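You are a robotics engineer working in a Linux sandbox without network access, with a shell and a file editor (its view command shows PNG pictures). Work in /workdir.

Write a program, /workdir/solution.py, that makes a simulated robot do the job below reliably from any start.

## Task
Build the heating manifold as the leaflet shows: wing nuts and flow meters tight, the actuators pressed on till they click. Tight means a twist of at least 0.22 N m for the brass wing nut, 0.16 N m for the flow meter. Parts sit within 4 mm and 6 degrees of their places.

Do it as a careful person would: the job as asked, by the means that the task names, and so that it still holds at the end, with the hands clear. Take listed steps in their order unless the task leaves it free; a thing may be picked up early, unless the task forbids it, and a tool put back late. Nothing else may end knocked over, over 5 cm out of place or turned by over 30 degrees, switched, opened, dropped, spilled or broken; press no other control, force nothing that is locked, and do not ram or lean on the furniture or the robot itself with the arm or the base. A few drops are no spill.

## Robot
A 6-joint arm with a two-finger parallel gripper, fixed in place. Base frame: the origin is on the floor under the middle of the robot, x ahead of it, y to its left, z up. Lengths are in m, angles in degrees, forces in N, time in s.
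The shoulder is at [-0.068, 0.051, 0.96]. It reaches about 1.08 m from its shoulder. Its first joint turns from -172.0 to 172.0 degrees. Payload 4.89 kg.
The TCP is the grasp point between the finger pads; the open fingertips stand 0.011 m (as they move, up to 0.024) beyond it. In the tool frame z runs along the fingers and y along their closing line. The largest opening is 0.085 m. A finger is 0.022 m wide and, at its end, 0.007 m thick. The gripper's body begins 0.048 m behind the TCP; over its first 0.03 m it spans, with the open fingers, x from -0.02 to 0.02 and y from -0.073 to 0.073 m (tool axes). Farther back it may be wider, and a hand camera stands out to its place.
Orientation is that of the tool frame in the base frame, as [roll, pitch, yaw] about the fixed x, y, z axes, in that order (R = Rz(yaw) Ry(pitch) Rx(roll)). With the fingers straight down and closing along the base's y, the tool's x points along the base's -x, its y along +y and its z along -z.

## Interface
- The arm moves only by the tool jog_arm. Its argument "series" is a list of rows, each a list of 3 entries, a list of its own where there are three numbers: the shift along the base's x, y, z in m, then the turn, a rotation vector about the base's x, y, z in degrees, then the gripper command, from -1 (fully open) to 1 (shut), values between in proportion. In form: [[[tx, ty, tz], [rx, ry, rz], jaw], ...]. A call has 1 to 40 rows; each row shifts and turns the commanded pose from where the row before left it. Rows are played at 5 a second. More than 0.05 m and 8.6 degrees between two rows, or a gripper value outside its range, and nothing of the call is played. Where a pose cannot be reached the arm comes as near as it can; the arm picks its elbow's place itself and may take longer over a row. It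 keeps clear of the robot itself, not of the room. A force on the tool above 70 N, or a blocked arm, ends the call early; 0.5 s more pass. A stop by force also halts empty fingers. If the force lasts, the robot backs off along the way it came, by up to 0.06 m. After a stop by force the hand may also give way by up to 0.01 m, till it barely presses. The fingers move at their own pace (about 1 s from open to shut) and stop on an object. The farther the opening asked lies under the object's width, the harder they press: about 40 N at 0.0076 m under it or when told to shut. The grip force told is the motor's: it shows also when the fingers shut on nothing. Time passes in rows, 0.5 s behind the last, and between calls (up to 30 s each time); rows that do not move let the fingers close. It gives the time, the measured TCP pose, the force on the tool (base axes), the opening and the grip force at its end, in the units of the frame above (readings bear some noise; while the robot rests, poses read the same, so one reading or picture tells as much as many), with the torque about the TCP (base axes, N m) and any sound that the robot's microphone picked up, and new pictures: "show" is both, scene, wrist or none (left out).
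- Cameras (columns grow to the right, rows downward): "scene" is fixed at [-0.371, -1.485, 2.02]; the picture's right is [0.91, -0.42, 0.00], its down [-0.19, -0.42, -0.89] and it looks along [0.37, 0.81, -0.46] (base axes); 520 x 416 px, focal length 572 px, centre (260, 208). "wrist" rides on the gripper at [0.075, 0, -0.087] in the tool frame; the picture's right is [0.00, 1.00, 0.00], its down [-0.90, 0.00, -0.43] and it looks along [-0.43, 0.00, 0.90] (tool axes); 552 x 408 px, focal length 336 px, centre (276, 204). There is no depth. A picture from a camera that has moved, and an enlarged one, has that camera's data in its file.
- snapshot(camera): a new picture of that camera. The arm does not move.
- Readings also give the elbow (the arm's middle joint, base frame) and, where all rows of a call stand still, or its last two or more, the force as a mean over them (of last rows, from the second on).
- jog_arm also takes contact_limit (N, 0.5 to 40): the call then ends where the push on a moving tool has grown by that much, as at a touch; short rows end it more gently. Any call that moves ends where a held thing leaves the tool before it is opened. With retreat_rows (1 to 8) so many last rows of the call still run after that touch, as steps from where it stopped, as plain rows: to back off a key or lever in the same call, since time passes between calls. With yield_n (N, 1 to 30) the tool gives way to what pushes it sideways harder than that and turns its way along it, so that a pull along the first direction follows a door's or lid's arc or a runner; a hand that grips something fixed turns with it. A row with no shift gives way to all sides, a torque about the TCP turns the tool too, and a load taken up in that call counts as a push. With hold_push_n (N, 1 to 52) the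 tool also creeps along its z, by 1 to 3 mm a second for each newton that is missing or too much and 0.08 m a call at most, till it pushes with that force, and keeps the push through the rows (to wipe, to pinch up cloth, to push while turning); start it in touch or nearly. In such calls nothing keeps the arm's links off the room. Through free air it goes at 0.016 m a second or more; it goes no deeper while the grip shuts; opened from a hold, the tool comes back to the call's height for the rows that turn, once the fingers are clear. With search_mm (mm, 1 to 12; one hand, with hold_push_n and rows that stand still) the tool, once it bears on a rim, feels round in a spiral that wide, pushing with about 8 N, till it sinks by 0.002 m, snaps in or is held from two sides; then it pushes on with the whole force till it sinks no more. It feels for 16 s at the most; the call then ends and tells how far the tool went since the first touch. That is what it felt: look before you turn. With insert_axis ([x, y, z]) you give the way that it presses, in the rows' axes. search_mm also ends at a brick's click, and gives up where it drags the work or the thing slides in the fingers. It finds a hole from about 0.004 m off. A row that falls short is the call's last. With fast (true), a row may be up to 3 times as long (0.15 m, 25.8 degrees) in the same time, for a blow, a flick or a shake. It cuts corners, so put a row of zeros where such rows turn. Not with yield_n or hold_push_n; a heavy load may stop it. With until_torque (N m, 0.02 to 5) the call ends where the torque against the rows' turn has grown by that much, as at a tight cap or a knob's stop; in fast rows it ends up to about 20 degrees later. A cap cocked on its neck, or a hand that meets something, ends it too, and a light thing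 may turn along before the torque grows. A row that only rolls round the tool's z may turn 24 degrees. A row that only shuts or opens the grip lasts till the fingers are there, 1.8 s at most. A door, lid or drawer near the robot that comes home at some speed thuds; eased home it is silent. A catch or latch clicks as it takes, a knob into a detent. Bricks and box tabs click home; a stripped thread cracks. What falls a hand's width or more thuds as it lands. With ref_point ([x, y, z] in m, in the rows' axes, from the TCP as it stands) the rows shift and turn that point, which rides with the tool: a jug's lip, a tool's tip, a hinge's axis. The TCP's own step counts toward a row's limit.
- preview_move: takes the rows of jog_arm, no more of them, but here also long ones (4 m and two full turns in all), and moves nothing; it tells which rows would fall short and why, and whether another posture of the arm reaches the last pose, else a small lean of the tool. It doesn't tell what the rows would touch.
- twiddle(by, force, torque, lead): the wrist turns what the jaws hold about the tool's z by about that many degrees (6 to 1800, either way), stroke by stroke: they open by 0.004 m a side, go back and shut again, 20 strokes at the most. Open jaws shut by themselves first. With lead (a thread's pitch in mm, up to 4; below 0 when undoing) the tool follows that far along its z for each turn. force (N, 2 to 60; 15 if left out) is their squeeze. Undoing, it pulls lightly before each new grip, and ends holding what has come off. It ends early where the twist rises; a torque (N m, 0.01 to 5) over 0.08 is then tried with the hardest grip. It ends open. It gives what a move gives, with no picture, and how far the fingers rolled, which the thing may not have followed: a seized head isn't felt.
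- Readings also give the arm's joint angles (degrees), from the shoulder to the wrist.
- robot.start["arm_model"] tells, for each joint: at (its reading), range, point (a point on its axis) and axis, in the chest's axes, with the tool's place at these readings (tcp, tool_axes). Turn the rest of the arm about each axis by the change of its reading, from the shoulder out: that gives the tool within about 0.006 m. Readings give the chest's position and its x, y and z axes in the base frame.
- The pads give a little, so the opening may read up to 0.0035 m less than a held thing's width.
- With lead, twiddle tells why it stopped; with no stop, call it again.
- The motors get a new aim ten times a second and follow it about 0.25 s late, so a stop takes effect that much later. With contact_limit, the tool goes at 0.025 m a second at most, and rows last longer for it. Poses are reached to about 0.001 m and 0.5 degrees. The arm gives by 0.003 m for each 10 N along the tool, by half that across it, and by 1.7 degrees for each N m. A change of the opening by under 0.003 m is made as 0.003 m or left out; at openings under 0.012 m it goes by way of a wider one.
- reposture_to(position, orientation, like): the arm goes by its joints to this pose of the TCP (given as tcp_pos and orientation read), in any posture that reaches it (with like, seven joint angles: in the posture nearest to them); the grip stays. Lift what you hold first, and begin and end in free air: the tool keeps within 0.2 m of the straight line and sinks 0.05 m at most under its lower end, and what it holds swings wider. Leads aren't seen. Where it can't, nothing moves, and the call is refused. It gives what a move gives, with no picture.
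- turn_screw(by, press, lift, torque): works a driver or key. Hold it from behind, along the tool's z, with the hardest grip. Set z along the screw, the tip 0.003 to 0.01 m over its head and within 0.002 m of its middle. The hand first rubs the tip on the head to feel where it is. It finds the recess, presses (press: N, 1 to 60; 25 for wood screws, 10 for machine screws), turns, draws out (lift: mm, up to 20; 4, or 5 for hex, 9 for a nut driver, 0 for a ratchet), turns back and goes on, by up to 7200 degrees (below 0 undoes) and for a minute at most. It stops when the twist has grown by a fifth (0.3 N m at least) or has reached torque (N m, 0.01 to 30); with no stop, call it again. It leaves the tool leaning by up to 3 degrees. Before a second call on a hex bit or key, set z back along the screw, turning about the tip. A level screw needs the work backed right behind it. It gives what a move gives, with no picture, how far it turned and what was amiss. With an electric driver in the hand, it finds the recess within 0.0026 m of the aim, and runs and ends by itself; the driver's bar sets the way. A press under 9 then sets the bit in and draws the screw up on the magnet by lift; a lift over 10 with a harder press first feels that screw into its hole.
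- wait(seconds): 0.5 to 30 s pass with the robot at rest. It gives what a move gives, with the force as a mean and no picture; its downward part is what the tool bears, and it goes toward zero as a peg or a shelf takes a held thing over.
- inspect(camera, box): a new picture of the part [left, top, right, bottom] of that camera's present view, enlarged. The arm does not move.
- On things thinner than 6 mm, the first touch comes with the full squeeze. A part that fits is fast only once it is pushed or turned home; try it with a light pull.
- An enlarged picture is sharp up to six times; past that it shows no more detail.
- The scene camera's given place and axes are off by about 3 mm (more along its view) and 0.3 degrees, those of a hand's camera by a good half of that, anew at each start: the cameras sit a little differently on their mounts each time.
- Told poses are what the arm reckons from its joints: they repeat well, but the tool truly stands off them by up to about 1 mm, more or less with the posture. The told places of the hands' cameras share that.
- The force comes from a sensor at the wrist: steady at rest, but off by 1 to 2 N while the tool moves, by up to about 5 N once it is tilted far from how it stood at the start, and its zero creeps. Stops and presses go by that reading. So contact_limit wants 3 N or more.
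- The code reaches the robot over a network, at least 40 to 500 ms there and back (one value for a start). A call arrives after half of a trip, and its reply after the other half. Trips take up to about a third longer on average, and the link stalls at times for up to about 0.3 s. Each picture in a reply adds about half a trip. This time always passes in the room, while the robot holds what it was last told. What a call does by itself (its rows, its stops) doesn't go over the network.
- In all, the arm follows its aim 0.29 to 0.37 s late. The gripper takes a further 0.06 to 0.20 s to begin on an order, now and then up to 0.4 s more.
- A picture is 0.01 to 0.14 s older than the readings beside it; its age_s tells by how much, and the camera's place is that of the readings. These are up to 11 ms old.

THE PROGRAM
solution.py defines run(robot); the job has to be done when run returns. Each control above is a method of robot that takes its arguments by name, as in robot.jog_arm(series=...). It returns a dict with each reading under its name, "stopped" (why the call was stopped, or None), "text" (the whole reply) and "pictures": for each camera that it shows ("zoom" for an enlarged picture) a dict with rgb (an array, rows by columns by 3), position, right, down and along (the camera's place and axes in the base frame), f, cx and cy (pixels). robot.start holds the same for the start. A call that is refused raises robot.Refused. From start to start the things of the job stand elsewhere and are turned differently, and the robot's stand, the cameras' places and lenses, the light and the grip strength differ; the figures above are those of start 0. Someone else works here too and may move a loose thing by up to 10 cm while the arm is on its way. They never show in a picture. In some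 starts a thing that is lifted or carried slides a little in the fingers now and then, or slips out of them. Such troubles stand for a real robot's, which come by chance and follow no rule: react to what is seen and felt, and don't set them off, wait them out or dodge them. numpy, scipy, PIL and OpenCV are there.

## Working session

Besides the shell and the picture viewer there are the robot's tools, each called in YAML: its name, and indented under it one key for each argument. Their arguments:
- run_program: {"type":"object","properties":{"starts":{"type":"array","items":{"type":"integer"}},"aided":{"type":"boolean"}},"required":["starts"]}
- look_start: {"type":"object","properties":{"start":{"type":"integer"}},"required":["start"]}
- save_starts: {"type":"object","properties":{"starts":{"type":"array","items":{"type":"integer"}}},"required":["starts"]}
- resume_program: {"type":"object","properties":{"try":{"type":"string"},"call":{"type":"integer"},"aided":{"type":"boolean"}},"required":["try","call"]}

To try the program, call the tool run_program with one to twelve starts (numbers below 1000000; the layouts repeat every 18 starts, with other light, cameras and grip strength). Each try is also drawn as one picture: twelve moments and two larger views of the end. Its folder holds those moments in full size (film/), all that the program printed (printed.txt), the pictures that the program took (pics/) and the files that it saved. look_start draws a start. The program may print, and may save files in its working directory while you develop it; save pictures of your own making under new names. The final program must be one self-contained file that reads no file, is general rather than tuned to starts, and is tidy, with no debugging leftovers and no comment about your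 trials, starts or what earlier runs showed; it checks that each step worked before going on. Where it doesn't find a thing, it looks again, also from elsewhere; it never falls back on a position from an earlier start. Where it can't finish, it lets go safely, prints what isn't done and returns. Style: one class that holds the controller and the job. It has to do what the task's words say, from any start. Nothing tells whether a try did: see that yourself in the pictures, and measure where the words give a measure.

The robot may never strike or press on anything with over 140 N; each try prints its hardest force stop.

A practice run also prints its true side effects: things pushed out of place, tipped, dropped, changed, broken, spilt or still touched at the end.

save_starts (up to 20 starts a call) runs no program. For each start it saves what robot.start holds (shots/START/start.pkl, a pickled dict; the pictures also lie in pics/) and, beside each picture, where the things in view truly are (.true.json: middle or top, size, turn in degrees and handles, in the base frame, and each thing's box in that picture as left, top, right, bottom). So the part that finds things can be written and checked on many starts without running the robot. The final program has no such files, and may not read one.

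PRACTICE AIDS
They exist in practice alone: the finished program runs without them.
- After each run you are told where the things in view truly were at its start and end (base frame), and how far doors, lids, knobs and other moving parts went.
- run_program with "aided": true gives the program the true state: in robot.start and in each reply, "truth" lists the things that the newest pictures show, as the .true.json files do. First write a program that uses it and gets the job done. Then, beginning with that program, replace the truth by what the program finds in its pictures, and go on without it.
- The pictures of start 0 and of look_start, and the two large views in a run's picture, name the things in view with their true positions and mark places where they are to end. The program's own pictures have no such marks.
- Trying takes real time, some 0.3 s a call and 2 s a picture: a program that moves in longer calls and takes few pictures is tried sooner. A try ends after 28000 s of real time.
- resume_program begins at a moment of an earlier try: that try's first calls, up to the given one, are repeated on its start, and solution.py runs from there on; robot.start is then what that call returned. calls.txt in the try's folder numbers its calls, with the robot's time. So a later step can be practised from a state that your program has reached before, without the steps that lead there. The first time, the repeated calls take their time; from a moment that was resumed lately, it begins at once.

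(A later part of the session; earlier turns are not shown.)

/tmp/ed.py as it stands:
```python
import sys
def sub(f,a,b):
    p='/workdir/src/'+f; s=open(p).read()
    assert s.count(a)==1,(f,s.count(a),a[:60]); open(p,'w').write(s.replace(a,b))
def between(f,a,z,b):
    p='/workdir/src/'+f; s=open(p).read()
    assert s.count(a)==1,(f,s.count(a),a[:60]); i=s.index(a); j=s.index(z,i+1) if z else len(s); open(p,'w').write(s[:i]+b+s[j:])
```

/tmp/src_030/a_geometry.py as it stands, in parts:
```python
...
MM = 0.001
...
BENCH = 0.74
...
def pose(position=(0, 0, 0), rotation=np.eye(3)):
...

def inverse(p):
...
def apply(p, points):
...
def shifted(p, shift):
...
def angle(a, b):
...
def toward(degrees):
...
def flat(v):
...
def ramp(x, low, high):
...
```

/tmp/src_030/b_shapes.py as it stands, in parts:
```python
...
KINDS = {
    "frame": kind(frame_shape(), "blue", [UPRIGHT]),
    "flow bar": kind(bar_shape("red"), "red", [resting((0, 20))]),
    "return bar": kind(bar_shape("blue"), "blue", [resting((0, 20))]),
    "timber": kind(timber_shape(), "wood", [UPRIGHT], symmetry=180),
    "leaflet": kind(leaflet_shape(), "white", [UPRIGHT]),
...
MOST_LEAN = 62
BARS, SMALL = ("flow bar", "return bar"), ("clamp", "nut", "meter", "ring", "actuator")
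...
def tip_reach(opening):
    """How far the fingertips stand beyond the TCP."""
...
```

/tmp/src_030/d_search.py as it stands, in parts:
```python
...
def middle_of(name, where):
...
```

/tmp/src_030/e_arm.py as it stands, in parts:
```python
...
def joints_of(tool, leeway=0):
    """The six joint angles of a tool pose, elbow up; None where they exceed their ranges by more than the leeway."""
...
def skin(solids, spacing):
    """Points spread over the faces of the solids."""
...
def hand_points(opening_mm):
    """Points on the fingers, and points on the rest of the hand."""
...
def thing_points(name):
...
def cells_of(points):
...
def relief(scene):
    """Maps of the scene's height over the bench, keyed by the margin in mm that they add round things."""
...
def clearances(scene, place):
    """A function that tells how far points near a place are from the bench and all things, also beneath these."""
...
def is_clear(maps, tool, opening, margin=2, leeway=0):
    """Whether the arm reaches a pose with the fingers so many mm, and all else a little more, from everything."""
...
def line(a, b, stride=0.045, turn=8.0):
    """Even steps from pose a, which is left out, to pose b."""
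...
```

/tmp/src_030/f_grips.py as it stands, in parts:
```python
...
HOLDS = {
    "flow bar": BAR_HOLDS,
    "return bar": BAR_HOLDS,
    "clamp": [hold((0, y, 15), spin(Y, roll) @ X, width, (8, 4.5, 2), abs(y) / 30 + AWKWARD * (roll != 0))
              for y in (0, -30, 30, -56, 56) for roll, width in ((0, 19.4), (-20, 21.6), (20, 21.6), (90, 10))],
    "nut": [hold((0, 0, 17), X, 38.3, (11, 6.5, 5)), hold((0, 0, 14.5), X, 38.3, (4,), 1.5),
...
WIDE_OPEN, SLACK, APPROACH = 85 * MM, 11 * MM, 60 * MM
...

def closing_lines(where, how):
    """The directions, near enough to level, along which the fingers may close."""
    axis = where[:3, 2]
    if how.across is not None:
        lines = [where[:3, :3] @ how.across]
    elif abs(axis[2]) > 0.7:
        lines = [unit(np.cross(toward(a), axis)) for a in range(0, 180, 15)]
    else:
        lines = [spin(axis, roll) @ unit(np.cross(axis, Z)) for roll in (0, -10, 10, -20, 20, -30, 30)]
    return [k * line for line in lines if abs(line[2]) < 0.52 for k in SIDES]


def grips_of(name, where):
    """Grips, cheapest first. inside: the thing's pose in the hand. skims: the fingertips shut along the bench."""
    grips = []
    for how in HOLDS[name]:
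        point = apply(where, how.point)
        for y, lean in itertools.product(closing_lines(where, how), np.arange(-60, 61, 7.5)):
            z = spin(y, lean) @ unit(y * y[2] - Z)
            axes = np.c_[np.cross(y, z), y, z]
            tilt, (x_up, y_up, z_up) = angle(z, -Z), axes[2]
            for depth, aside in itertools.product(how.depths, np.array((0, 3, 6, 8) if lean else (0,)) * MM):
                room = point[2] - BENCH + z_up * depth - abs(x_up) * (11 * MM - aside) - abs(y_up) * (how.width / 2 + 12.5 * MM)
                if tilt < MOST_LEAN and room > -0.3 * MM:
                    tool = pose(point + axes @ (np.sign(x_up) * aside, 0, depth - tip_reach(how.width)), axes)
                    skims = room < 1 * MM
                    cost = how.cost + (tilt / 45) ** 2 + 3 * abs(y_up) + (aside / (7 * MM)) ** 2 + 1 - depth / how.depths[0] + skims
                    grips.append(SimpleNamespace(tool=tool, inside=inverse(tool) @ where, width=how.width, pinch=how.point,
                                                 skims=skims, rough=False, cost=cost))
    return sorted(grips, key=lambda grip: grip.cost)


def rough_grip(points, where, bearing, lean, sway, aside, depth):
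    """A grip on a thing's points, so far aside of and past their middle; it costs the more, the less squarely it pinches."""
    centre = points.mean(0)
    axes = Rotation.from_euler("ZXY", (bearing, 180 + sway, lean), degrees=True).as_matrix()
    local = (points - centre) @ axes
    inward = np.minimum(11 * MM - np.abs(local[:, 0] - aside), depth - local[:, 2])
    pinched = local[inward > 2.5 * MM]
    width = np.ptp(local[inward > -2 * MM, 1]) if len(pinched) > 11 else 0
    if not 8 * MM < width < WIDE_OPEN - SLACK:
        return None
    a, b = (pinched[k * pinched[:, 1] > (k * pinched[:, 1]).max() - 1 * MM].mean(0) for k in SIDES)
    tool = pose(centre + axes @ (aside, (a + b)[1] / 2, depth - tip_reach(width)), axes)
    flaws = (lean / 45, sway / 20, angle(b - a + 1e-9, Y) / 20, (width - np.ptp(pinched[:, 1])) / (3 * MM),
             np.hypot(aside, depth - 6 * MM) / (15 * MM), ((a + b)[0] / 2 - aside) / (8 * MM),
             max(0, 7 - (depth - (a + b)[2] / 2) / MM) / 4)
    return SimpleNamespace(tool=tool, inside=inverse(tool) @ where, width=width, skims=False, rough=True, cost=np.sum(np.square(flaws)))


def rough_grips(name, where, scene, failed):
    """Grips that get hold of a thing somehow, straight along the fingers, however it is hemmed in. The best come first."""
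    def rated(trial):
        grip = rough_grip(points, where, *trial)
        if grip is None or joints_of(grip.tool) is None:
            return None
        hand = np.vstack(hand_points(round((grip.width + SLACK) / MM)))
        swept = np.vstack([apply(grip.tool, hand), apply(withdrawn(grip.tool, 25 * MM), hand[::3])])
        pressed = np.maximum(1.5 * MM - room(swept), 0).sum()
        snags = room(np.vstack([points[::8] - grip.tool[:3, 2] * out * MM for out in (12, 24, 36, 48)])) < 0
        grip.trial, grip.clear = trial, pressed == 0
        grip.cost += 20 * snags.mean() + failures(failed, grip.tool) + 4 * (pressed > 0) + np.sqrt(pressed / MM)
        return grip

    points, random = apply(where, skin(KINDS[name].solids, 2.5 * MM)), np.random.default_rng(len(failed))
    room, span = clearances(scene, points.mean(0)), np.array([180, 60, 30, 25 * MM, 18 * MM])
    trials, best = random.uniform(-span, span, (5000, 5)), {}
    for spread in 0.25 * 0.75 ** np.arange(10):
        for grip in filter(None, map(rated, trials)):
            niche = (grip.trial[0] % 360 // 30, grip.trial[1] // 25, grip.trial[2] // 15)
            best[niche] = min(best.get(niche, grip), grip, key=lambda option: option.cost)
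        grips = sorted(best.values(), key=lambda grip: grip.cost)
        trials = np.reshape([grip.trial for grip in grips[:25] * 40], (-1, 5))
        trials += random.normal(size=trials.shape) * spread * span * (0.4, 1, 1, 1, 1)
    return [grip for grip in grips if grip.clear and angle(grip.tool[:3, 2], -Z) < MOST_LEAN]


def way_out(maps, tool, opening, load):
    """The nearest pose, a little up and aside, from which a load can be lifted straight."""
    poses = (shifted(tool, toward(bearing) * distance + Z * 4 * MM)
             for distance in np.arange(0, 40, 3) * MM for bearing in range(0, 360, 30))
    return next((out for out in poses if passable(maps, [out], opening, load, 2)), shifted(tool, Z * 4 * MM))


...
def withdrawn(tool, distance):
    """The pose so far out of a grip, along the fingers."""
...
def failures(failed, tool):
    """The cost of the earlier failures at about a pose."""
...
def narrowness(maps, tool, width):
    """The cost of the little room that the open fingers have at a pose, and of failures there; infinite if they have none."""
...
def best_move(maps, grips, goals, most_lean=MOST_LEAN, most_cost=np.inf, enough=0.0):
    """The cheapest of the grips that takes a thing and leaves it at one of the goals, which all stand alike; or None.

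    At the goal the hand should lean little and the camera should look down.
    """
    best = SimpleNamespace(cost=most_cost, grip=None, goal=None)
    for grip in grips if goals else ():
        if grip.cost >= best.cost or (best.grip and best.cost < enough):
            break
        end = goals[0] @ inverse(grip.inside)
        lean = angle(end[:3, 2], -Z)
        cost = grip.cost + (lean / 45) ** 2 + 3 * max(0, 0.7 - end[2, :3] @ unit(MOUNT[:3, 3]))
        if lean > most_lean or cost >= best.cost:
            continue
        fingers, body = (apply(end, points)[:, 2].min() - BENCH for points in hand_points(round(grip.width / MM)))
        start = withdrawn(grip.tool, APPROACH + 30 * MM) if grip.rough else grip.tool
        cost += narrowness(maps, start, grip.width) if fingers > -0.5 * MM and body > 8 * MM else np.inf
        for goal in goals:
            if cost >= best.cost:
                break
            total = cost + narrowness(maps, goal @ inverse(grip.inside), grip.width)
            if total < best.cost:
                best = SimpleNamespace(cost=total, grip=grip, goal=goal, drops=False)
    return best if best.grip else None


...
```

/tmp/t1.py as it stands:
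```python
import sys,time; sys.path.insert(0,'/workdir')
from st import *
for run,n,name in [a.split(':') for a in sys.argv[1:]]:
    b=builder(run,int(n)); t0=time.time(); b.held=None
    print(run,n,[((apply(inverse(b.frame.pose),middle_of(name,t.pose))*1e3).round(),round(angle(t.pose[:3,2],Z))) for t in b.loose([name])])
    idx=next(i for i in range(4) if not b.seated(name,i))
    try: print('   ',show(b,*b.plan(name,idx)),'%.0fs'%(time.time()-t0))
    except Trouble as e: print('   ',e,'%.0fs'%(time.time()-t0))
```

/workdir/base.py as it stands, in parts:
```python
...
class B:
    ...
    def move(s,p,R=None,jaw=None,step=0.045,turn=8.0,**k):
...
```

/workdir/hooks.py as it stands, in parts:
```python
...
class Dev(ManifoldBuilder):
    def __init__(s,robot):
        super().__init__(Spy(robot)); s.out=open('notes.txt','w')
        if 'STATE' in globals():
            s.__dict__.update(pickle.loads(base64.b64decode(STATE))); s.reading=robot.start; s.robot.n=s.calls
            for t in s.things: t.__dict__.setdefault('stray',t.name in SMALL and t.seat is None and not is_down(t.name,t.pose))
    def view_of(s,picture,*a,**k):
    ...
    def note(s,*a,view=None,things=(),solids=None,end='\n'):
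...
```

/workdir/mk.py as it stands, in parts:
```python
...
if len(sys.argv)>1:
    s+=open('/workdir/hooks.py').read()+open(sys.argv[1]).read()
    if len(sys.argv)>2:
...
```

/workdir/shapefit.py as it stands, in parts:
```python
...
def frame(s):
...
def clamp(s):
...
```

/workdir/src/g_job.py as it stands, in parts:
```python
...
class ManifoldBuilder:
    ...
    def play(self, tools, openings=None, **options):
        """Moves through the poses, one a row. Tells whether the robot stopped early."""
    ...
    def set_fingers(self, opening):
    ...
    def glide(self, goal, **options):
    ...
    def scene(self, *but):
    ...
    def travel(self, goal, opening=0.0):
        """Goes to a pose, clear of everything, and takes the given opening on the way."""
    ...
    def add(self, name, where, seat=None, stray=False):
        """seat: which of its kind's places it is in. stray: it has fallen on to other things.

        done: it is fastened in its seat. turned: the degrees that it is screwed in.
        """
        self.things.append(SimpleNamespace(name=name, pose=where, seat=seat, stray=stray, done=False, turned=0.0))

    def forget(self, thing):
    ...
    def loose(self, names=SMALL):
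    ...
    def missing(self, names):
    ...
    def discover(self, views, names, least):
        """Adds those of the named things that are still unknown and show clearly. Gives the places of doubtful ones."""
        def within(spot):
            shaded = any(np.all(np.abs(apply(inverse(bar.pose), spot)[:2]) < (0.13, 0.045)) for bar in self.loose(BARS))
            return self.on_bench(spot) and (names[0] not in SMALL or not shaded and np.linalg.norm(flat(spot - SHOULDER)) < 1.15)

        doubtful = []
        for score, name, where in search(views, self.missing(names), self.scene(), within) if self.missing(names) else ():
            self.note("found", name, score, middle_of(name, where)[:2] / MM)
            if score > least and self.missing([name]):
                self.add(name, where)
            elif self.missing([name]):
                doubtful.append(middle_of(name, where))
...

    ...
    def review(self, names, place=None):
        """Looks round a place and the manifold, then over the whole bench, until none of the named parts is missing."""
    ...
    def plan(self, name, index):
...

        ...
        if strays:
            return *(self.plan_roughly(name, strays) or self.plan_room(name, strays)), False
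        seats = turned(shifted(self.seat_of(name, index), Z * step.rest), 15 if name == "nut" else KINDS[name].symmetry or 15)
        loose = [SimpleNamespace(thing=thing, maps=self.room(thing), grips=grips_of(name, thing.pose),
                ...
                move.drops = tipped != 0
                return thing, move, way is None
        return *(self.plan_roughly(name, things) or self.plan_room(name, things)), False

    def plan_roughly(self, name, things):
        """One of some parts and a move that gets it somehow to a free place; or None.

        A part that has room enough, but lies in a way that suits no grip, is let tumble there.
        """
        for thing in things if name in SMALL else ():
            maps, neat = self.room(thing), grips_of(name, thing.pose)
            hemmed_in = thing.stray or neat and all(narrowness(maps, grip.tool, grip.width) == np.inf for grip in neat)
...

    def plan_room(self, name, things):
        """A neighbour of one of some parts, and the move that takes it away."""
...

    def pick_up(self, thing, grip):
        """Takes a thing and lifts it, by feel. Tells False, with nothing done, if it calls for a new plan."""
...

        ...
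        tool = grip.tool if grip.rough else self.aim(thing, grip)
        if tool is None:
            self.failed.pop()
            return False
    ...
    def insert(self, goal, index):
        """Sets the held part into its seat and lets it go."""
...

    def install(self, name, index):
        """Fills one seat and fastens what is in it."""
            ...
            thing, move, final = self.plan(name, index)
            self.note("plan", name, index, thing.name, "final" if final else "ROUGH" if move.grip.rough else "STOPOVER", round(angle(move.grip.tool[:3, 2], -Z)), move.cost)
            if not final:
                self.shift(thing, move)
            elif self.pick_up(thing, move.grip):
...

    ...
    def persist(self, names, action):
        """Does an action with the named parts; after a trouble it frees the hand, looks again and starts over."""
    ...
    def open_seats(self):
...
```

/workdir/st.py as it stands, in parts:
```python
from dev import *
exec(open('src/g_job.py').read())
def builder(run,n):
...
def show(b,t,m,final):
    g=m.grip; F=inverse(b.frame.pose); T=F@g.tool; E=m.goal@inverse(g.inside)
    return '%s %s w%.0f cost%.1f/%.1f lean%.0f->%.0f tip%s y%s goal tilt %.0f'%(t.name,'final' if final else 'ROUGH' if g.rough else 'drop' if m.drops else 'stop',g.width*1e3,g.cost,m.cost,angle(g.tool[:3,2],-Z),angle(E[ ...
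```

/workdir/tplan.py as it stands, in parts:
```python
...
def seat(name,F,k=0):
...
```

View /workdir/pics/a.png

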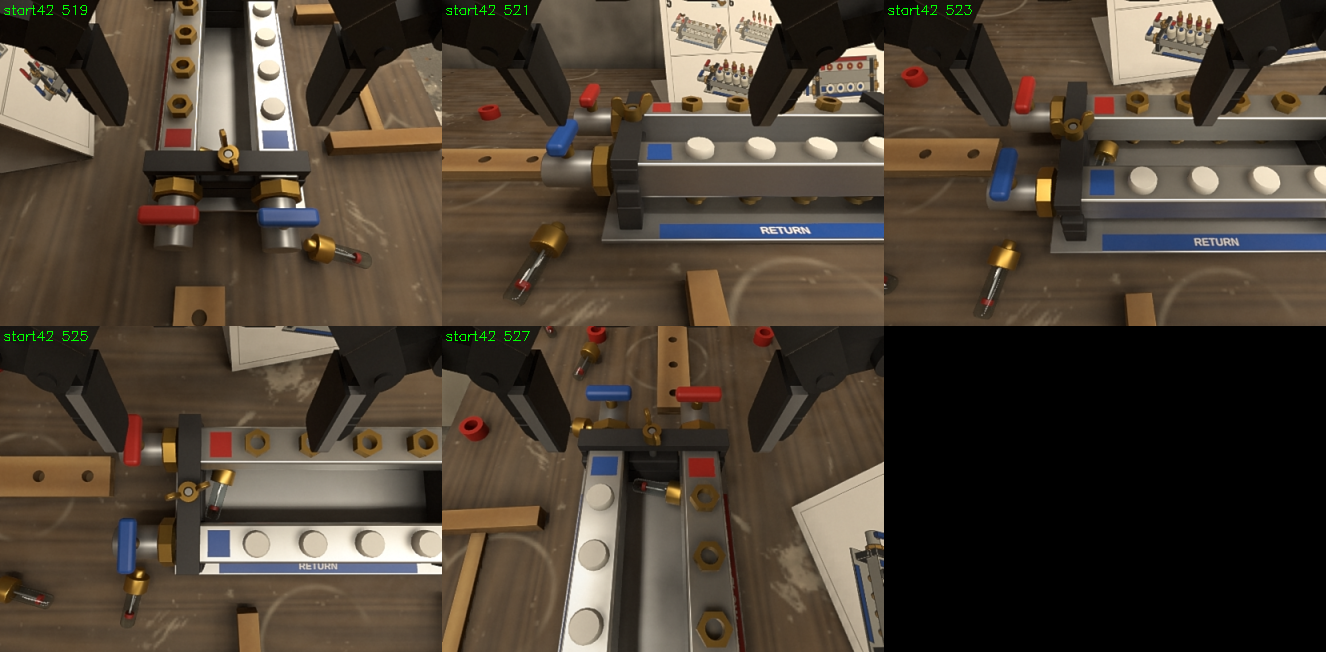

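```bash
cd /workdir && cp -r src /tmp/src_031 && cat > /tmp/e1.py <<'E'
import sys; sys.path.insert(0,'/tmp')
from ed import *
between('f_grips.py','def rough_grips','def way_out','''def evolved(rated, span, scene_room, failed):
    """The clear options that rated makes of ever better random trials within a span, the cheapest first.

    A trial begins with the hand's bearing, lean and sway. An option has a tool pose, a cost and the points that the hand sweeps.
    """
    random, best = np.random.default_rng(len(failed)), {}
    trials = random.uniform(-span, span, (5000, len(span)))
    for spread in 0.25 * 0.75 ** np.arange(10):
        for trial, option in ((trial, rated(trial)) for trial in trials):
            if option and all(joints_of(withdrawn(option.tool, out)) is not None for out in (0, APPROACH)):
                pressed = np.maximum(1.5 * MM - scene_room(option.swept), 0).sum()
                option.trial, option.clear, option.swept = trial, pressed == 0, None
                option.cost += failures(failed, option.tool) + 4 * (pressed > 0) + np.sqrt(pressed / MM)
                niche = (trial[0] % 360 // 30, trial[1] // 25, trial[2] // 15)
                best[niche] = min(best.get(niche, option), option, key=lambda rival: rival.cost)
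        options = sorted(best.values(), key=lambda option: option.cost)
        trials = np.reshape([option.trial for option in options[:25] * 40], (-1, len(span)))
        trials += random.normal(size=trials.shape) * spread * np.minimum(span, 72)
    return [option for option in options if option.clear and angle(option.tool[:3, 2], -Z) < MOST_LEAN]


def swept_by(opening, *tools):
    """Points of the hand at a pose and on its way to others."""
    hand = np.vstack(hand_points(round(opening / MM)))
    return np.vstack([apply(tools[0], hand), *(apply(tool, hand[k::3]) for k, tool in enumerate(tools[1:]))])


def rough_grips(name, where, scene, failed):
    """Grips that get hold of a thing somehow, straight along the fingers, however it is hemmed in."""
    def rated(trial):
        grip = rough_grip(points, where, *trial)
        if grip:
            grip.swept = swept_by(grip.width + SLACK, grip.tool, withdrawn(grip.tool, 25 * MM))
            grip.cost += 20 * np.mean(room(np.vstack([points[::8] - grip.tool[:3, 2] * out * MM for out in (12, 24, 36, 48)])) < 0)
        return grip

    points = apply(where, skin(KINDS[name].solids, 2.5 * MM))
    room = clearances(scene, points.mean(0))
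    return evolved(rated, np.array([180, 60, 30, 25 * MM, 18 * MM]), room, failed)


def rakes(name, where, scene, failed):
    """Ways to set the shut fingertips on or behind a thing, each with the shift that then draws it more into the open."""
    def crowding(shift):
        return np.mean(room(dome + shift) < 2 * MM) + np.mean(room(points[::4] + shift / 2 + Z * 2 * MM) < 0)

    def rated(trial):
        axes, shift = hand_axes(*trial[:3]), np.r_[trial[5:], 0]
        tool = pose(centre + np.r_[trial[3:5], 0] - axes[:, 2] * tip_reach(0), axes)
        track = apply(tool, tips) + shift * np.linspace(0, 1, 8)[:, None, None]
        lifts = (BENCH + top[tuple(cells_of(track.reshape(-1, 3)).T)].reshape(8, -1) - track[..., 2]).max(1) - 1 * MM
        level = max(lifts[0], lifts.max() - 6 * MM)
        hooked, pressed = ramp(np.maximum.accumulate(lifts) - level, 0, 4 * MM).mean(), np.mean(lifts > level - 1 * MM)
        gain = crowded - crowding(shift * (0.5 * pressed + hooked) / 1.5)
        if level < -6 * MM or gain < 0.004:
            return None
        start = shifted(tool, Z * level)
        return SimpleNamespace(tool=start, shift=shift, cost=(angle(axes[:, 2], -Z) / 45) ** 2 - 3 * np.log(gain),
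                               swept=swept_by(0, start, withdrawn(start, 25 * MM), *line(start, shifted(start, shift), 20 * MM)))

    points, top = apply(where, thing_points(name)), relief([(KINDS[name].solids, where)])[2]
    centre, fingers = points.mean(0), hand_points(0)[0]
    room, tips = clearances(scene, centre), fingers[fingers[:, 2] > tip_reach(0) - 15 * MM]
    dome = np.random.default_rng(0).normal(size=(1500, 3)) * 30 * MM
    dome = centre + flat(dome) + Z * np.abs(dome[:, 2:])
    crowded = crowding(np.zeros(3))
    return evolved(rated, np.array([180, 50, 50, *[35 * MM] * 4]), room, failed)


''')
sub('f_grips.py','''def rough_grip(points''','''def hand_axes(bearing, lean, sway):
    return Rotation.from_euler("ZXY", (bearing, 180 + sway, lean), degrees=True).as_matrix()


def rough_grip(points''')
sub('f_grips.py','''    centre = points.mean(0)
    axes = Rotation.from_euler("ZXY", (bearing, 180 + sway, lean), degrees=True).as_matrix()
''','''    centre, axes = points.mean(0), hand_axes(bearing, lean, sway)
''')
sub('f_grips.py','''        start = withdrawn(grip.tool, APPROACH + 30 * MM) if grip.rough else grip.tool
        cost += narrowness(maps, start, grip.width) if fingers > -0.5 * MM and body > 8 * MM else np.inf
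''','''        if fingers < -0.5 * MM or body < 8 * MM or grip.rough and not is_clear(maps, withdrawn(grip.tool, APPROACH), grip.width + SLACK):
            continue
        cost += 0 if grip.rough else narrowness(maps, grip.tool, grip.width)
''')
sub('f_grips.py','''def closing_lines(where, how):''','''def closing_lines(where, how, steepest):''')
sub('f_grips.py','''if abs(line[2]) < 0.52 for k''','''if abs(line[2]) < steepest for k''')
sub('f_grips.py','''    grips = []
    for how in HOLDS[name]:''','''    grips, steepest = [], 0.72 if name in BARS else 0.52
    for how in HOLDS[name]:''')
sub('f_grips.py','closing_lines(where, how), np','closing_lines(where, how, steepest), np')
E
python3 /tmp/e1.py && export OMP_NUM_THREADS=1 OPENBLAS_NUM_THREADS=1 && cat > /tmp/t2.py <<'E'
import sys,time; sys.path.insert(0,'/workdir')
from st import *
for a in sys.argv[1:]:
    run,n,name=a.split(':'); b=builder(run,int(n)); t=max(b.loose([name])[::-1],key=lambda t:t.stray); F=inverse(b.frame.pose); t0=time.time()
    print(a,(apply(F,middle_of(name,t.pose))*1e3).round(),(F@t.pose)[:3,2].round(2)); G=rough_grips(name,t.pose,b.scene(t),[]); print(' grips',len(G),'%.0fs'%(time.time()-t0)); t0=time.time()
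    R=rakes(name,t.pose,b.scene(t),[]); maps=b.room(); print(' rakes',len(R),'%.0fs'%(time.time()-t0))
    for g in R[:4]:
        T=F@g.tool; print('  %.1f'%g.cost,g.trial[:3].round(),'z',T[:3,2].round(2),'y',T[:3,1].round(2),'tip',(apply(T,Z*tip_reach(0))*1e3).round(),'shift',(F[:3,:3]@g.shift*1e3).round(),is_clear(maps,withdrawn(g.tool,APPROACH),0))
E
ls runs/029_start2/state* | tr '\n' ' '; timeout 500 python3 /tmp/t2.py 031_start36:578:ring 031_start42:527:meter 031_start38:578:ring; timeout 200 python3 /tmp/t1.py 031_start38:578:ring "031_start37:174:return bar"
```

```text
runs/029_start2/state034.pkl runs/029_start2/state041.pkl runs/029_start2/state061.pkl runs/029_start2/state075.pkl runs/029_start2/state090.pkl runs/029_start2/state097.pkl runs/029_start2/state147.pkl runs/029_start2/state154.pkl runs/029_start2/state221.pkl runs/029_start2/state228.pkl runs/029_start2/state323.pkl runs/029_start2/state334.pkl runs/029_start2/state407.pkl runs/029_start2/state409.pkl runs/029_start2/state457.pkl runs/029_start2/state464.pkl runs/029_start2/state487.pkl runs/029_start2/state494.pkl runs/029_start2/state501.pkl runs/029_start2/state508.pkl runs/029_start2/state515.pkl runs/029_start2/state522.pkl runs/029_start2/state529.pkl runs/029_start2/state536.pkl runs/029_start2/state543.pkl runs/029_start2/state544.pkl runs/029_start2/state547.pkl runs/029_start2/state554.pkl runs/029_start2/state561.pkl runs/029_start2/state568.pkl runs/029_start2/state575.pkl runs/029_start2/state582.pkl runs/029_start2/state589.pkl runs/029_start2/state596.pkl runs/029_start2/state599.pkl runs/029_start2/state600.pkl runs/029_start2/state607.pkl runs/029_start2/state614.pkl runs/029_start2/state621.pkl runs/029_start2/state628.pkl runs/029_start2/state635.pkl runs/029_start2/state642.pkl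 runs/029_start2/state649.pkl runs/029_start2/state656.pkl runs/029_start2/state659.pkl 031_start36:578:ring [-116.   26.   22.] [-1. -0.  0.]
 grips 0 9s
 rakes 17 15s
  12.0 [37.  3.  8.] z [-0.13  0.06 -0.99] y [ 0.99 -0.03 -0.13] tip [-100.   14.   35.] shift [ 54. -22.   0.] True
  12.0 [61. 16. 11.] z [-0.27  0.19 -0.94] y [ 0.91  0.38 -0.19] tip [-99.   9.  30.] shift [17.  2.  0.] True
  12.1 [16. -1. 15.] z [-0.25  0.09 -0.96] y [ 0.89 -0.37 -0.27] tip [-107.   12.   35.] shift [ 57. -14.   0.] True
  12.3 [61. 20. 17.] z [-0.38  0.22 -0.9 ] y [ 0.89  0.36 -0.28] tip [-108.   12.   34.] shift [32. -8.  0.] True
031_start42:527:meter [-108.    8.   18.] [-0.25 -0.97 -0.05]
 grips 2 10s
 rakes 24 15s
  7.3 [45. -2. 33.] z [-0.54 -0.04 -0.84] y [ 0.84 -0.   -0.55] tip [-115.    2.   30.] shift [51. -1.  0.] True
  7.4 [-131.    4.  -22.] z [-0.36 -0.1  -0.93] y [-0.93 -0.07  0.37] tip [-110.    1.   29.] shift [40. -0.  0.] True
  7.4 [-164.   14.  -16.] z [-0.36 -0.08 -0.93] y [-0.84  0.47  0.28] tip [-104.   -1.   27.] shift [47.  0.  0.] True
  7.4 [70. 11. 20.] z [-0.38  0.04 -0.92] y [ 0.86  0.39 -0.34] tip [-107.   -0.   27.] shift [47.  1.  0.] True
031_start38:578:ring [-69.  70.  15.] [-0.27 -0.02  0.96]
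 grips 0 7s
 rakes 9 14s
  7.4 [209.   1.   3.] z [ 0.05 -0.04 -1.  ] y [-0.96  0.27 -0.06] tip [-96.  87.  13.] shift [38. 25.  0.] True
  8.0 [-144.   -1.    9.] z [ 0.15 -0.01 -0.99] y [-0.98  0.15 -0.15] tip [-92.  89.  14.] shift [25. 17.  0.] True
  8.1 [-156.   -7.   15.] z [ 0.29  0.02 -0.96] y [-0.9   0.34 -0.26] tip [-67.  88.  25.] shift [23. 52.  0.] True
  8.2 [-150.   -5.   18.] z [ 0.32  0.01 -0.95] y [-0.92  0.24 -0.3 ] tip [-68.  88.  25.] shift [19. 54.  0.] True
031_start38 578 [(array([-357., -137.,    7.]), 0), (array([-69.,  70.,  15.]), 15), (array([-234., -151.,   14.]), 90)]
    ring ROUGH w24 cost11.4/11.5 lean17->17 tip[-66.  88.  18.] y[-0.94  0.19 -0.29] goal tilt 15 7s
031_start37 174 [(array([-17., -44.,  58.]), 50)]
    return bar drop w36 cost11.8/14.4 lean41->60 tip[ -1. -38.  48.] y[0.   0.76 0.65] goal tilt 30 0s
```

```bash
cd /workdir && cat > /tmp/e2.py <<'E'
import sys; sys.path.insert(0,'/tmp')
from ed import *
between('f_grips.py','''    def rated(trial):
        axes, shift''','def way_out','''    def rated(trial):
        axes, shift = hand_axes(*trial[:3]), np.r_[trial[5:], 0]
        tool = pose(centre + np.r_[trial[3:5], 0] - axes[:, 2] * tip_reach(0), axes)
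        track = (apply(tool, tips) + errors[:, None, None] + shift * np.linspace(0, 1, 6)[:, None, None]).reshape(-1, 3)
        lifts = (BENCH + top[tuple(cells_of(track).T)] - track[:, 2] - 1 * MM).reshape(len(errors), 6, -1).max(2)
        ahead = np.maximum.accumulate(lifts, axis=1).min(0)
        level = max(lifts[:, 0].mean(), ahead[-1] - 6 * MM)
        hooked, pressed = ramp(ahead - level, 1 * MM, 5 * MM).mean(), ramp(ahead[0] - level, -2.5 * MM, -1 * MM)
        gain = crowded - crowding(shift * max(hooked, 0.5 * pressed))
        if level < -6 * MM or gain < 0.004:
            return None
        start = shifted(tool, Z * level)
        cost = (angle(axes[:, 2], -Z) / 45) ** 2 + np.sum((shift / (30 * MM)) ** 2) - 3 * np.log(gain)
        return SimpleNamespace(tool=start, shift=shift, cost=cost,
                               swept=swept_by(0, start, withdrawn(start, 25 * MM), *line(start, shifted(start, shift), 20 * MM)))

    points, top = apply(where, thing_points(name)), relief([(KINDS[name].solids, where)])[2]
    centre, fingers, random = points.mean(0), hand_points(0)[0], np.random.default_rng(0)
    room, tips = clearances(scene, centre), fingers[fingers[:, 2] > tip_reach(0) - 8 * MM]
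    errors = np.array([toward(bearing) * 4 * MM for bearing in range(0, 360, 90)])
    dome = centre + np.c_[random.normal(size=(1500, 2)), np.abs(random.normal(size=1500))] * 30 * MM
    crowded = crowding(np.zeros(3))
    return evolved(rated, np.array([180, 50, 50, *[30 * MM] * 4]), room, failed)


''')
E
python3 /tmp/e2.py; export OMP_NUM_THREADS=1 OPENBLAS_NUM_THREADS=1; timeout 500 python3 /tmp/t2.py 031_start36:578:ring 031_start42:527:meter 031_start38:578:ring 029_start2:487:meter
```

```text
031_start36:578:ring [-116.   26.   22.] [-1. -0.  0.]
 grips 0 8s
 rakes 14 11s
  10.4 [-150.   -4.  -18.] z [-0.3   0.12 -0.95] y [-0.94  0.14  0.31] tip [-105.   12.   34.] shift [ 32. -12.   0.] True
  10.4 [-150.   -4.  -18.] z [-0.29  0.12 -0.95] y [-0.94  0.15  0.3 ] tip [-105.   12.   34.] shift [ 32. -12.   0.] True
  10.5 [23.  0. 19.] z [-0.31  0.09 -0.95] y [ 0.91 -0.26 -0.32] tip [-107.   13.   35.] shift [ 36. -13.   0.] True
  10.5 [136.  -1. -11.] z [-0.01  0.18 -0.98] y [-0.12  0.98  0.18] tip [-104.   13.   34.] shift [ 17. -12.   0.] True
031_start42:527:meter [-108.    8.   18.] [-0.25 -0.97 -0.05]
 grips 2 9s
 rakes 28 13s
  9.8 [19.  1. 14.] z [-0.21  0.12 -0.97] y [ 0.87 -0.43 -0.24] tip [-99.  12.  30.] shift [30. -4.  0.] True
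  9.8 [17. -1. 14.] z [-0.23  0.1  -0.97] y [ 0.85 -0.46 -0.25] tip [-100.   11.   30.] shift [31. -4.  0.] True
  9.8 [18.  0. 15.] z [-0.23  0.13 -0.97] y [ 0.86 -0.44 -0.26] tip [-101.   11.   30.] shift [31. -4.  0.] True
  9.8 [15. -1. 15.] z [-0.23  0.12 -0.97] y [ 0.83 -0.49 -0.26] tip [-102.   12.   31.] shift [31. -5.  0.] True
031_start38:578:ring [-69.  70.  15.] [-0.27 -0.02  0.96]
 grips 0 7s
 rakes 22 12s
  8.3 [60. -3.  1.] z [ 0.   -0.06 -1.  ] y [ 0.96  0.26 -0.01] tip [-68.  89.  25.] shift [-6. 33.  0.] True
  8.3 [61. -3. -0.] z [ 0.02 -0.05 -1.  ] y [0.96 0.28 0.  ] tip [-67.  87.  25.] shift [-4. 29.  0.] True
  8.3 [62. -3.  0.] z [ 0.01 -0.05 -1.  ] y [ 0.95  0.3  -0.  ] tip [-69.  87.  26.] shift [-6. 29.  0.] True
  8.3 [-147.   -4.    8.] z [ 0.15  0.04 -0.99] y [-0.97  0.19 -0.14] tip [-80.  93.  22.] shift [-5. 33.  0.] True
029_start2:487:meter [-92. -15.  19.] [-0.96  0.27 -0.11]
 grips 12 8s
 rakes 39 13s
  9.5 [-120.   -5.    1.] z [-0.01  0.09 -1.  ] y [-0.97 -0.26 -0.02] tip [-79.  -2.  34.] shift [24. 14.  0.] True
  9.5 [-119.   -7.   -1.] z [-0.05  0.11 -0.99] y [-0.96 -0.29  0.02] tip [-77.  -3.  34.] shift [24. 13.  0.] True
  9.5 [-121.   -5.   -0.] z [-0.03  0.09 -1.  ] y [-0.97 -0.25  0.  ] tip [-79.  -3.  34.] shift [24. 14.  0.] True
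  9.5 [-120.   -6.    1.] z [-0.    0.11 -0.99] y [-0.96 -0.27 -0.03] tip [-78.  -3.  34.] shift [25. 14.  0.] True
```

```bash
cd /workdir && grep -h -A3 "plan .* ROUGH" runs/02[89]*/notes.txt runs/03*/notes.txt | grep -E "ROUGH|TROUBLE|put" | sed 's/stock [a-z]* [0-9.]* [0-9.]* | //g' | cut -c1-90 | awk '/ROUGH/{printf "\n%s",$0;next}{printf "  | %s",$0}' | awk '{k=$4 $7 $8 $9; if(!(k in s)){s[k]=1; print}}' | head -50
```

```text
158 t343 plan clamp 1 clamp ROUGH 0 1.96
174 t376 plan clamp 1 clamp ROUGH 0 0.77
190 t411 plan clamp 1 clamp ROUGH 0 0.78
206 t447 plan clamp 1 clamp ROUGH 0 0.81
222 t485 plan clamp 1 clamp ROUGH 0 0.74
105 t219 plan clamp 1 clamp ROUGH 0 0.92
122 t250 plan clamp 1 clamp ROUGH 0 0.68
139 t280 plan clamp 1 clamp ROUGH 0 0.60  | 144 t292 TROUBLE the fingers missed the clamp
151 t304 plan clamp 1 clamp ROUGH 0 0.76
167 t333 plan clamp 1 clamp ROUGH 0 0.63
184 t365 plan clamp 1 clamp ROUGH 0 0.64
216 t432 plan clamp 1 clamp ROUGH 0 0.69
251 t512 plan clamp 1 clamp ROUGH 0 0.62
321 t649 plan clamp 1 clamp ROUGH 0 0.57
351 t705 plan clamp 1 clamp ROUGH 0 0.67
367 t737 plan clamp 1 clamp ROUGH 0 0.84
383 t769 plan clamp 1 clamp ROUGH 0 0.71
448 t899 plan clamp 1 clamp ROUGH 0 0.75
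470 t949 plan clamp 1 clamp ROUGH 0 0.80
491 t990 plan clamp 1 clamp ROUGH 0 0.85
939 t2028 plan actuator 2 actuator ROUGH 0 1.81
186 t398 plan clamp 1 clamp ROUGH 0 0.38
176 t465 plan nut 1 nut ROUGH 0 1.12
286 t739 plan nut 1 nut ROUGH 0 0.03
330 t844 plan nut 1 nut ROUGH 0 0.12
375 t949 plan nut 1 nut ROUGH 0 0.02
419 t1060 plan nut 1 nut ROUGH 0 0.11
464 t1180 plan nut 1 nut ROUGH 0 0.07
559 t1406 plan nut 1 nut ROUGH 0 0.10
692 t1723 plan nut 1 nut ROUGH 0 0.01
871 t2147 plan nut 1 nut ROUGH 0 0.05
922 t2267 plan nut 1 nut ROUGH 0 0.04
967 t2371 plan nut 1 nut ROUGH 0 0.06
1013 t2493 plan nut 1 nut ROUGH 0 0.13
1146 t2812 plan nut 1 nut ROUGH 0 0.16
1235 t3039 plan nut 1 nut ROUGH 0 0.17
1419 t3477 plan nut 1 nut ROUGH 0 0.14
1463 t3583 plan nut 1 nut ROUGH 0 0.18
1739 t4256 plan nut 1 nut ROUGH 0 0.08
2062 t5064 plan nut 1 nut ROUGH 0 0.19
2195 t5396 plan nut 1 nut ROUGH 0 0.09
2380 t5845 plan nut 1 nut ROUGH 15 0.27  | 2382 t5852 TROUBLE the nut is not where it was
2630 t6519 plan meter 3 meter ROUGH 0 1.99
159 t386 plan nut 1 nut ROUGH 28 1.35  | 167 t417 put nut -0.75
200 t483 plan nut 1 nut ROUGH 28 2.11  | 208 t515 put nut 2.08
231 t572 plan nut 1 nut ROUGH 25 0.73  | 240 t601 put nut 0.97
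248 t616 plan nut 1 nut ROUGH 18 3.08  | 256 t648 put nut 0.86
264 t663 plan nut 1 nut ROUGH 26 0.69  | 272 t698 put nut -0.08
301 t759 plan nut 1 nut ROUGH 6 1.08  | 310 t797 put nut -0.02
```

```bash
cd /workdir && cat > /tmp/e3.py <<'E'
import sys; sys.path.insert(0,'/tmp')
from ed import *
sub('f_grips.py','''        start = shifted(tool, Z * level)
''','''        start, end = shifted(tool, Z * level), shifted(tool, Z * level + shift)
''')
sub('f_grips.py','''        return SimpleNamespace(tool=start, shift=shift, cost=cost,
                               swept=swept_by(0, start, withdrawn(start, 25 * MM), *line(start, shifted(start, shift), 20 * MM)))
''','''        swept = swept_by(0, start, withdrawn(start, 25 * MM), between(start, end, 0.5), end, withdrawn(end, 25 * MM))
        return SimpleNamespace(tool=start, shift=shift, cost=cost, swept=swept, grip=None)
''')
sub('f_grips.py','hand[k::3]','hand[k % 3::3]')
sub('g_job.py','''            return *(self.plan_roughly(name, strays) or self.plan_room(name, strays)), False
''','''            return *self.plan_rescue(name, strays), False
''')
sub('g_job.py','''        return *(self.plan_roughly(name, things) or self.plan_room(name, things)), False
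''','''        return *self.plan_rescue(name, things), False

    def plan_rescue(self, name, things):
        """A thing and its move where no neat grip will do: a rough grip or a rake, or else a neighbour taken away."""
        options = self.plan_roughly(name, things) if name in SMALL else []
        if name in SMALL and all(move.cost > 6 for _, move in options):
            maps = self.room()
            options += [(thing, way) for thing in things for way in rakes(name, thing.pose, self.scene(thing), self.failed)
                        if is_clear(maps, withdrawn(way.tool, APPROACH), 0)]
        return min(options, key=lambda option: option[1].cost) if options else self.plan_room(name, things)
''')
sub('g_job.py','''        """One of some parts and a move that gets it somehow to a free place; or None.
''','''        """A list with one of some parts and a move that gets it somehow to a free place, or an empty one.
''')
sub('g_job.py','''        for thing in things if name in SMALL else ():
            maps, neat''','''        for thing in things:
            maps, neat''')
sub('g_job.py','''                    return thing, move
        return None
''','''                    return [(thing, move)]
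        return []
''')
sub('g_job.py','''    def install(self, name, index):''','''    def rake(self, thing, way):
        """Draws a part that no grip gets hold of toward the open, with the shut fingertips."""
        self.failed.append(way.tool)
        self.travel(withdrawn(way.tool, APPROACH))
        touches = self.glide(shifted(way.tool, -Z * 4 * MM), contact_limit=4)
        self.note("rake", touches, (self.tool - way.tool)[:3, 3] / MM, way.shift / MM, self.force)
        if np.linalg.norm((self.tool - way.tool)[:3, 3]) < 7 * MM:
            start = shifted(self.tool, -Z * 1.5 * MM * touches)
            self.play([start, *line(start, shifted(start, way.shift), 4 * MM)], contact_limit=15)
            self.note("raked", (self.tool - way.tool)[:3, 3] / MM, self.force)
        self.glide(withdrawn(self.tool, APPROACH), contact_limit=15)
        self.forget(thing)
        self.review([thing.name], middle_of(thing.name, thing.pose) + way.shift / 2)

    def install(self, name, index):''')
sub('g_job.py','''"final" if final else "ROUGH" if move.grip.rough else "STOPOVER", round(angle(move.grip.tool[:3, 2], -Z)), move.cost)
            if not final:
                self.shift(thing, move)''','''"final" if final else "DRAG" if not move.grip else "ROUGH" if move.grip.rough else "STOPOVER", round(angle((move.grip or move).tool[:3, 2], -Z)), move.cost)
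            if not final:
                (self.shift if move.grip else self.rake)(thing, move)''')
# clamps
sub('g_job.py','''            if score > least and self.missing([name]):''','''            if score > (0.61 if name == "clamp" else least) and self.missing([name]):''')
sub('g_job.py','''        done: it is fastened in its seat. turned: the degrees that it is screwed in.
        """
        self.things.append(SimpleNamespace(name=name, pose=where, seat=seat, stray=stray, done=False, turned=0.0))''','''        upset: it had to be found anew. done: it is fastened in its seat. turned: the degrees that it is screwed in.
        """
        self.things.append(SimpleNamespace(name=name, pose=where, seat=seat, stray=stray, upset=self.area is not None,
                                           done=False, turned=0.0))''')
sub('g_job.py','''    def pick_up(self, thing, grip):''','''    def is_turned_over(self, clamp, tool):
        """Feels the height of a clamp's back, since it looks much the same either way up. Tells whether it was mistaken."""
        entry, opening = self.tool, self.opening
        self.set_fingers(0.0)
        self.glide(tool, contact_limit=4)
        legs_up = apply(self.tool, hand_points(0)[0])[:, 2].min() < BENCH + 14 * MM
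        self.note("felt", (apply(self.tool, hand_points(0)[0])[:, 2].min() - BENCH) / MM, clamp.pose[2, 2])
        self.glide(entry)
        self.set_fingers(opening)
        mistaken, clamp.upset = legs_up != (clamp.pose[2, 2] < 0), False
        if mistaken:
            clamp.pose = clamp.pose @ KINDS["clamp"].rests[2]
        return mistaken

    def pick_up(self, thing, grip):''')
sub('g_job.py','''        if tool is None:
            self.failed.pop()''','''        unsure = thing.name == "clamp" and thing.upset and not grip.rough and abs(thing.pose[2, 2]) > 0.95
        if tool is None or unsure and self.is_turned_over(thing, tool):
            self.failed.pop()''')
E
python3 /tmp/e3.py; python3 - <<'E'
s=open('/workdir/hooks.py').read()
s=s.replace("for t in s.things: t.__dict__.setdefault('stray',","for t in s.things: t.__dict__.setdefault('upset',True); t.__dict__.setdefault('stray',")
open('/workdir/hooks.py','w').write(s)
s=open('/workdir/st.py').read()
s=s.replace("    g=m.grip; F","    if not m.grip: return 'RAKE %.1f'%m.cost\n    g=m.grip; F")
open('/workdir/st.py','w').write(s)
E
cat > body4.py <<'E'
def run(robot):
    b=Dev(robot)
    try:
        name,index=next((n,i) for n,i in b.open_seats() if n==WHAT)
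        b.persist([name],functools.partial(b.install,name,index)); print('DONE')
    except Exception as e:
        import traceback; b.out.write(traceback.format_exc()); b.out.flush(); print('EXC',repr(e)[:150])
E
cat > res.sh <<'E'
# res.sh RUN state name : build a resume program that installs one part
(cat body4.py; echo "WHAT='$3'") > /tmp/body5.py; python3 mk.py /tmp/body5.py runs/$1/state$2.pkl
E
sh res.sh 031_start36 578 ring
```

```text
(no output)
```

resume_program:
  try: "031_start36"
  call: 578
  aided: true

```text
start 36: the program ran to its end; ended at 3769 s after 803 calls; force stops 0; side effects: none; picture: runs/032_start36/film.png
truly, at the start (base frame, m): manifold frame middle [0.552, 0.66, 0.785], turned -51.0 degrees; flow bar middle [0.401, 0.459, 0.78], turned -46.0 degrees; return bar middle [0.457, 0.514, 0.78], turned -46.0 degrees; bar clamp middle [0.593, 0.342, 0.75], turned 133.0 degrees; bar clamp middle [0.644, 0.246, 0.75], turned -145.0 degrees; lock ring middle [0.166, 0.901, 0.747], turned 111.0 degrees; lock ring middle [0.424, 0.863, 0.747], turned 125.0 degrees; lock ring middle [0.215, 0.605, 0.747], turned 64.0 degrees; lock ring middle [0.256, 0.643, 0.747], turned -46.0 degrees; brass wing nut middle [0.724, 0.121, 0.748], turned 83.0 degrees; brass wing nut middle [0.712, 0.296, 0.748], turned 146.0 degrees; flow meter middle [0.284, 0.737, 0.752], turned -113.0 degrees; valve actuator middle [0.703, 0.443, 0.761], turned -110.0 degrees; flow meter middle [0.188, 0.711, 0.752], turned 168.0 degrees; valve actuator middle [0.77, 0.334, 0.761], turned 71.0 degrees; flow meter middle [0.492, 0.947, 0.752], turned 60.0 degrees
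truly, at the end (base frame, m): manifold frame middle [0.551, 0.66, 0.785], turned -51.0 degrees; flow bar middle [0.575, 0.701, 0.794], turned -51.0 degrees; return bar middle [0.504, 0.646, 0.794], turned -51.0 degrees; bar clamp middle [0.636, 0.556, 0.809], turned -51.0 degrees; bar clamp middle [0.466, 0.766, 0.809], turned 129.0 degrees; lock ring middle [0.5, 0.742, 0.754], turned 116.0 degrees; lock ring middle [0.424, 0.863, 0.747], turned 125.0 degrees; lock ring middle [0.215, 0.605, 0.747], turned 64.0 degrees; lock ring middle [0.256, 0.643, 0.747], turned -46.0 degrees; brass wing nut middle [0.466, 0.765, 0.83], turned 70.0 degrees; brass wing nut middle [0.636, 0.555, 0.83], turned 100.0 degrees; flow meter middle [0.539, 0.747, 0.843], turned -45.0 degrees; valve actuator middle [0.703, 0.443, 0.761], turned -110.0 degrees; flow meter middle [0.57, 0.708, 0.843], turned -71.0 degrees; valve actuator middle [0.77, 0.334, 0.761], turned 71.0 degrees; flow meter middle [0.633, 0.63, 0.843], turned -125.0 degrees
EXC Trouble('no ring got to its seat')
```

```bash
cd /workdir && python3 nts.py 032_start36 0 2000 "plan|rake|STRAY|TROUBLE|stray" | sed 's/stock [a-z]* [0-9.]* [0-9.]* | //g' | cut -c1-170 | head -70; ls runs/032_start36 | head -80 | tr '\n' ' '
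```

```text
578 plan ring 0 ring DRAG 16 10.35
580 rake False [0.2 -0.5 -4. ] [12.3 -31.6 0. ] [-1. 0.9 0.1]
581 raked [12.8 -32. -4. ] [-1.5 1.1 -0.6]
596 stray? ring 0.77 [496.5 767.3 762.8]
606 STRAY ring 0.78 91 [-116.6 25.5 21.6] T ring [1.2 -0.5 -0.6]
606 plan ring 0 ring DRAG 14 8.48
608 rake True [1.7 -3.2 11.9] [5.2 -18.2 0. ] [-0.8 0.3 -0.1]
623 stray? ring 0.79 [496.8 767.6 762. ]
633 STRAY ring 0.80 91 [-116.3 25.5 22.9] T ring [1. -0.2 -1.9]
633 plan ring 0 ring DRAG 12 10.23
635 rake True [0.4 0.3 -0.9] [16.7 -42.8 0. ] [-1.3 0.4 -0.1]
636 raked [17.1 -42.8 -2.3] [-1.2 0.8 -0.7]
652 stray? ring 0.80 [496.7 767.3 762.6]
662 STRAY ring 0.78 89 [-116.2 25.6 22.5] T ring [0.8 -0.2 -1.5]
662 plan ring 0 ring DRAG 12 8.36
664 rake True [1.6 -2.9 10.2] [1.2 -20.4 0. ] [-0.9 0.2 0.1]
679 stray? ring 0.79 [496.9 767.5 762.1]
689 STRAY ring 0.78 90 [-116.6 25.7 21.9] T ring [1.1 -0.6 -0.9]
689 plan ring 0 ring DRAG 11 8.46
691 rake False [-0. 0.3 -3.7] [9.7 -28.5 0. ] [-0.8 0.3 0. ]
692 raked [9.4 -28.8 -4. ] [-1. 1. -0.5]
707 stray? ring 0.76 [497.3 767.4 762.3]
717 STRAY ring 0.80 90 [-116.6 25.7 22.5] T ring [1.1 -0.6 -1.5]
717 plan ring 0 ring DRAG 19 10.46
719 rake False [-0.1 0.6 -3.4] [9.3 -30.4 0. ] [-1.1 0.3 0.2]
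720 raked [9.6 -29.8 -3.7] [-1.3 0.7 -0.2]
735 stray? ring 0.75 [497. 767.4 762.4]
745 STRAY ring 0.78 90 [-116.9 25.6 22.1] T ring [0.3 -0.7 -1.1]
745 plan ring 0 ring DRAG 13 10.26
747 rake False [0.2 -0.3 -3.7] [18.1 -40.3 0. ] [-0.8 -0.2 0.3]
748 raked [18.6 -41.2 -3.5] [-1.4 0.4 -0.1]
763 stray? ring 0.78 [496.9 767.5 762.6]
773 STRAY ring 0.77 90 [-117.2 25.8 22.2] T ring [0.4 -1.1 -1.2]
773 TROUBLE no ring got to its seat
780 plan ring 0 ring DRAG 4 9.18
782 rake False [-0.9 0.3 -4. ] [-6.6 -15.6 0. ] [-0.6 -1.1 0.3]
783 raked [-6.7 -15.1 -3.9] [-0.3 -0.1 -1.3]
798 stray? ring 0.81 [491.8 764.6 759.8]
808 STRAY ring 0.79 88 [-117.6 19.4 19.7] T ring [1.5 -0.6 0.3]
808 plan ring 0 ring DRAG 6 4.37
810 rake True [0.3 -0. -1.2] [-3.2 -10.8 0. ] [-0.8 -0.7 -0.5]
811 raked [-3.1 -11. -2.7] [-0.5 -0.2 -0.7]
826 stray? ring 0.82 [491.6 764.4 760.5]
836 STRAY ring 0.79 88 [-117.4 19.6 19. ] T ring [1.2 -0.6 1. ]
836 plan ring 0 ring DRAG 10 5.51
838 rake True [0.4 0. -0.3] [-3.3 -8.7 0. ] [-1.4 -0.5 0.1]
839 raked [-2.5 -8.1 -1.3] [0.5 3.4 0.5]
854 stray? ring 0.80 [491.6 764.2 759.6]
864 STRAY ring 0.79 92 [-117.4 19.8 19.9] T ring [1.1 -0.7 0.2]
864 plan ring 0 ring DRAG 8 6.50
866 rake True [-0.4 0.3 -3.5] [4. -13.9 0. ] [-0.4 -0.4 -0.2]
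867 raked [3.4 -13.8 -3.8] [-0.4 1. 0.5]
882 stray? ring 0.81 [491.9 764.7 759.9]
892 STRAY ring 0.81 92 [-117.6 19.9 19.6] T ring [1.1 -1. 0.4]
892 plan ring 0 ring DRAG 19 5.18
894 rake True [0.8 -1.3 -1.5] [2.9 -6.4 0. ] [-0.5 0. -0.2]
895 raked [3. -7.4 -2.8] [-1.9 0.4 -0.5]
910 stray? ring 0.81 [492.2 764.5 760.7]
920 STRAY ring 0.78 90 [-117. 20. 20.6] T ring [0.6 -0.7 -0.6]
920 plan ring 0 ring DRAG 11 9.67
922 rake True [-0.3 0.1 -3. ] [7.4 -25.3 0. ] [-1.4 -0.4 0.3]
923 raked [6.3 -17.8 -0.8] [-0.4 0. -0.1]
938 stray? ring 0.82 [492.5 764.8 760.9]
948 STRAY ring 0.79 90 [-117.2 20.3 21.2] T ring [0.5 -0.9 -1.2]
948 plan ring 0 ring DRAG 15 9.78
950 rake True [2.5 -3.6 8.5] [6.9 -29. 0. ] [1. 0.3 -0.6]
965 stray? ring 0.82 [492.5 764.8 760.4]
975 STRAY ring 0.78 89 [-117.3 20.6 20.2] T ring [0.3 -1.2 -0.2]
975 TROUBLE no ring got to its seat
982 plan ring 0 ring DRAG 21 8.96
b1181.png b776.png b978.png calls.txt film film.png log.txt notes.txt o1010.png o1038.png o1066.png o1094.png o1122.png o1150.png o1178.png o1213.png o1241.png o1269.png o1297.png o1325.png o1353.png o1381.png o606.png o633.png o662.png o689.png o717.png o745.png o773.png o808.png o836.png o864.png o892.png o920.png o948.png o975.png pics printed.txt solution.py state1178.pkl state1381.pkl state773.pkl state975.pkl v1000.pkl v1002.pkl v1004.pkl v1006.pkl v1008.pkl v1010.pkl v1016.pkl v1018.pkl v1020.pkl v1022.pkl v1024.pkl v1026.pkl v1028.pkl v1030.pkl v1032.pkl v1034.pkl v1036.pkl v1038.pkl v1044.pkl v1046.pkl v1048.pkl v1050.pkl v1052.pkl v1054.pkl v1056.pkl v1058.pkl v1060.pkl v1062.pkl v1064.pkl v1066.pkl v1072.pkl v1074.pkl v1076.pkl v1078.pkl v1080.pkl v1082.pkl v1084.pkl 
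```

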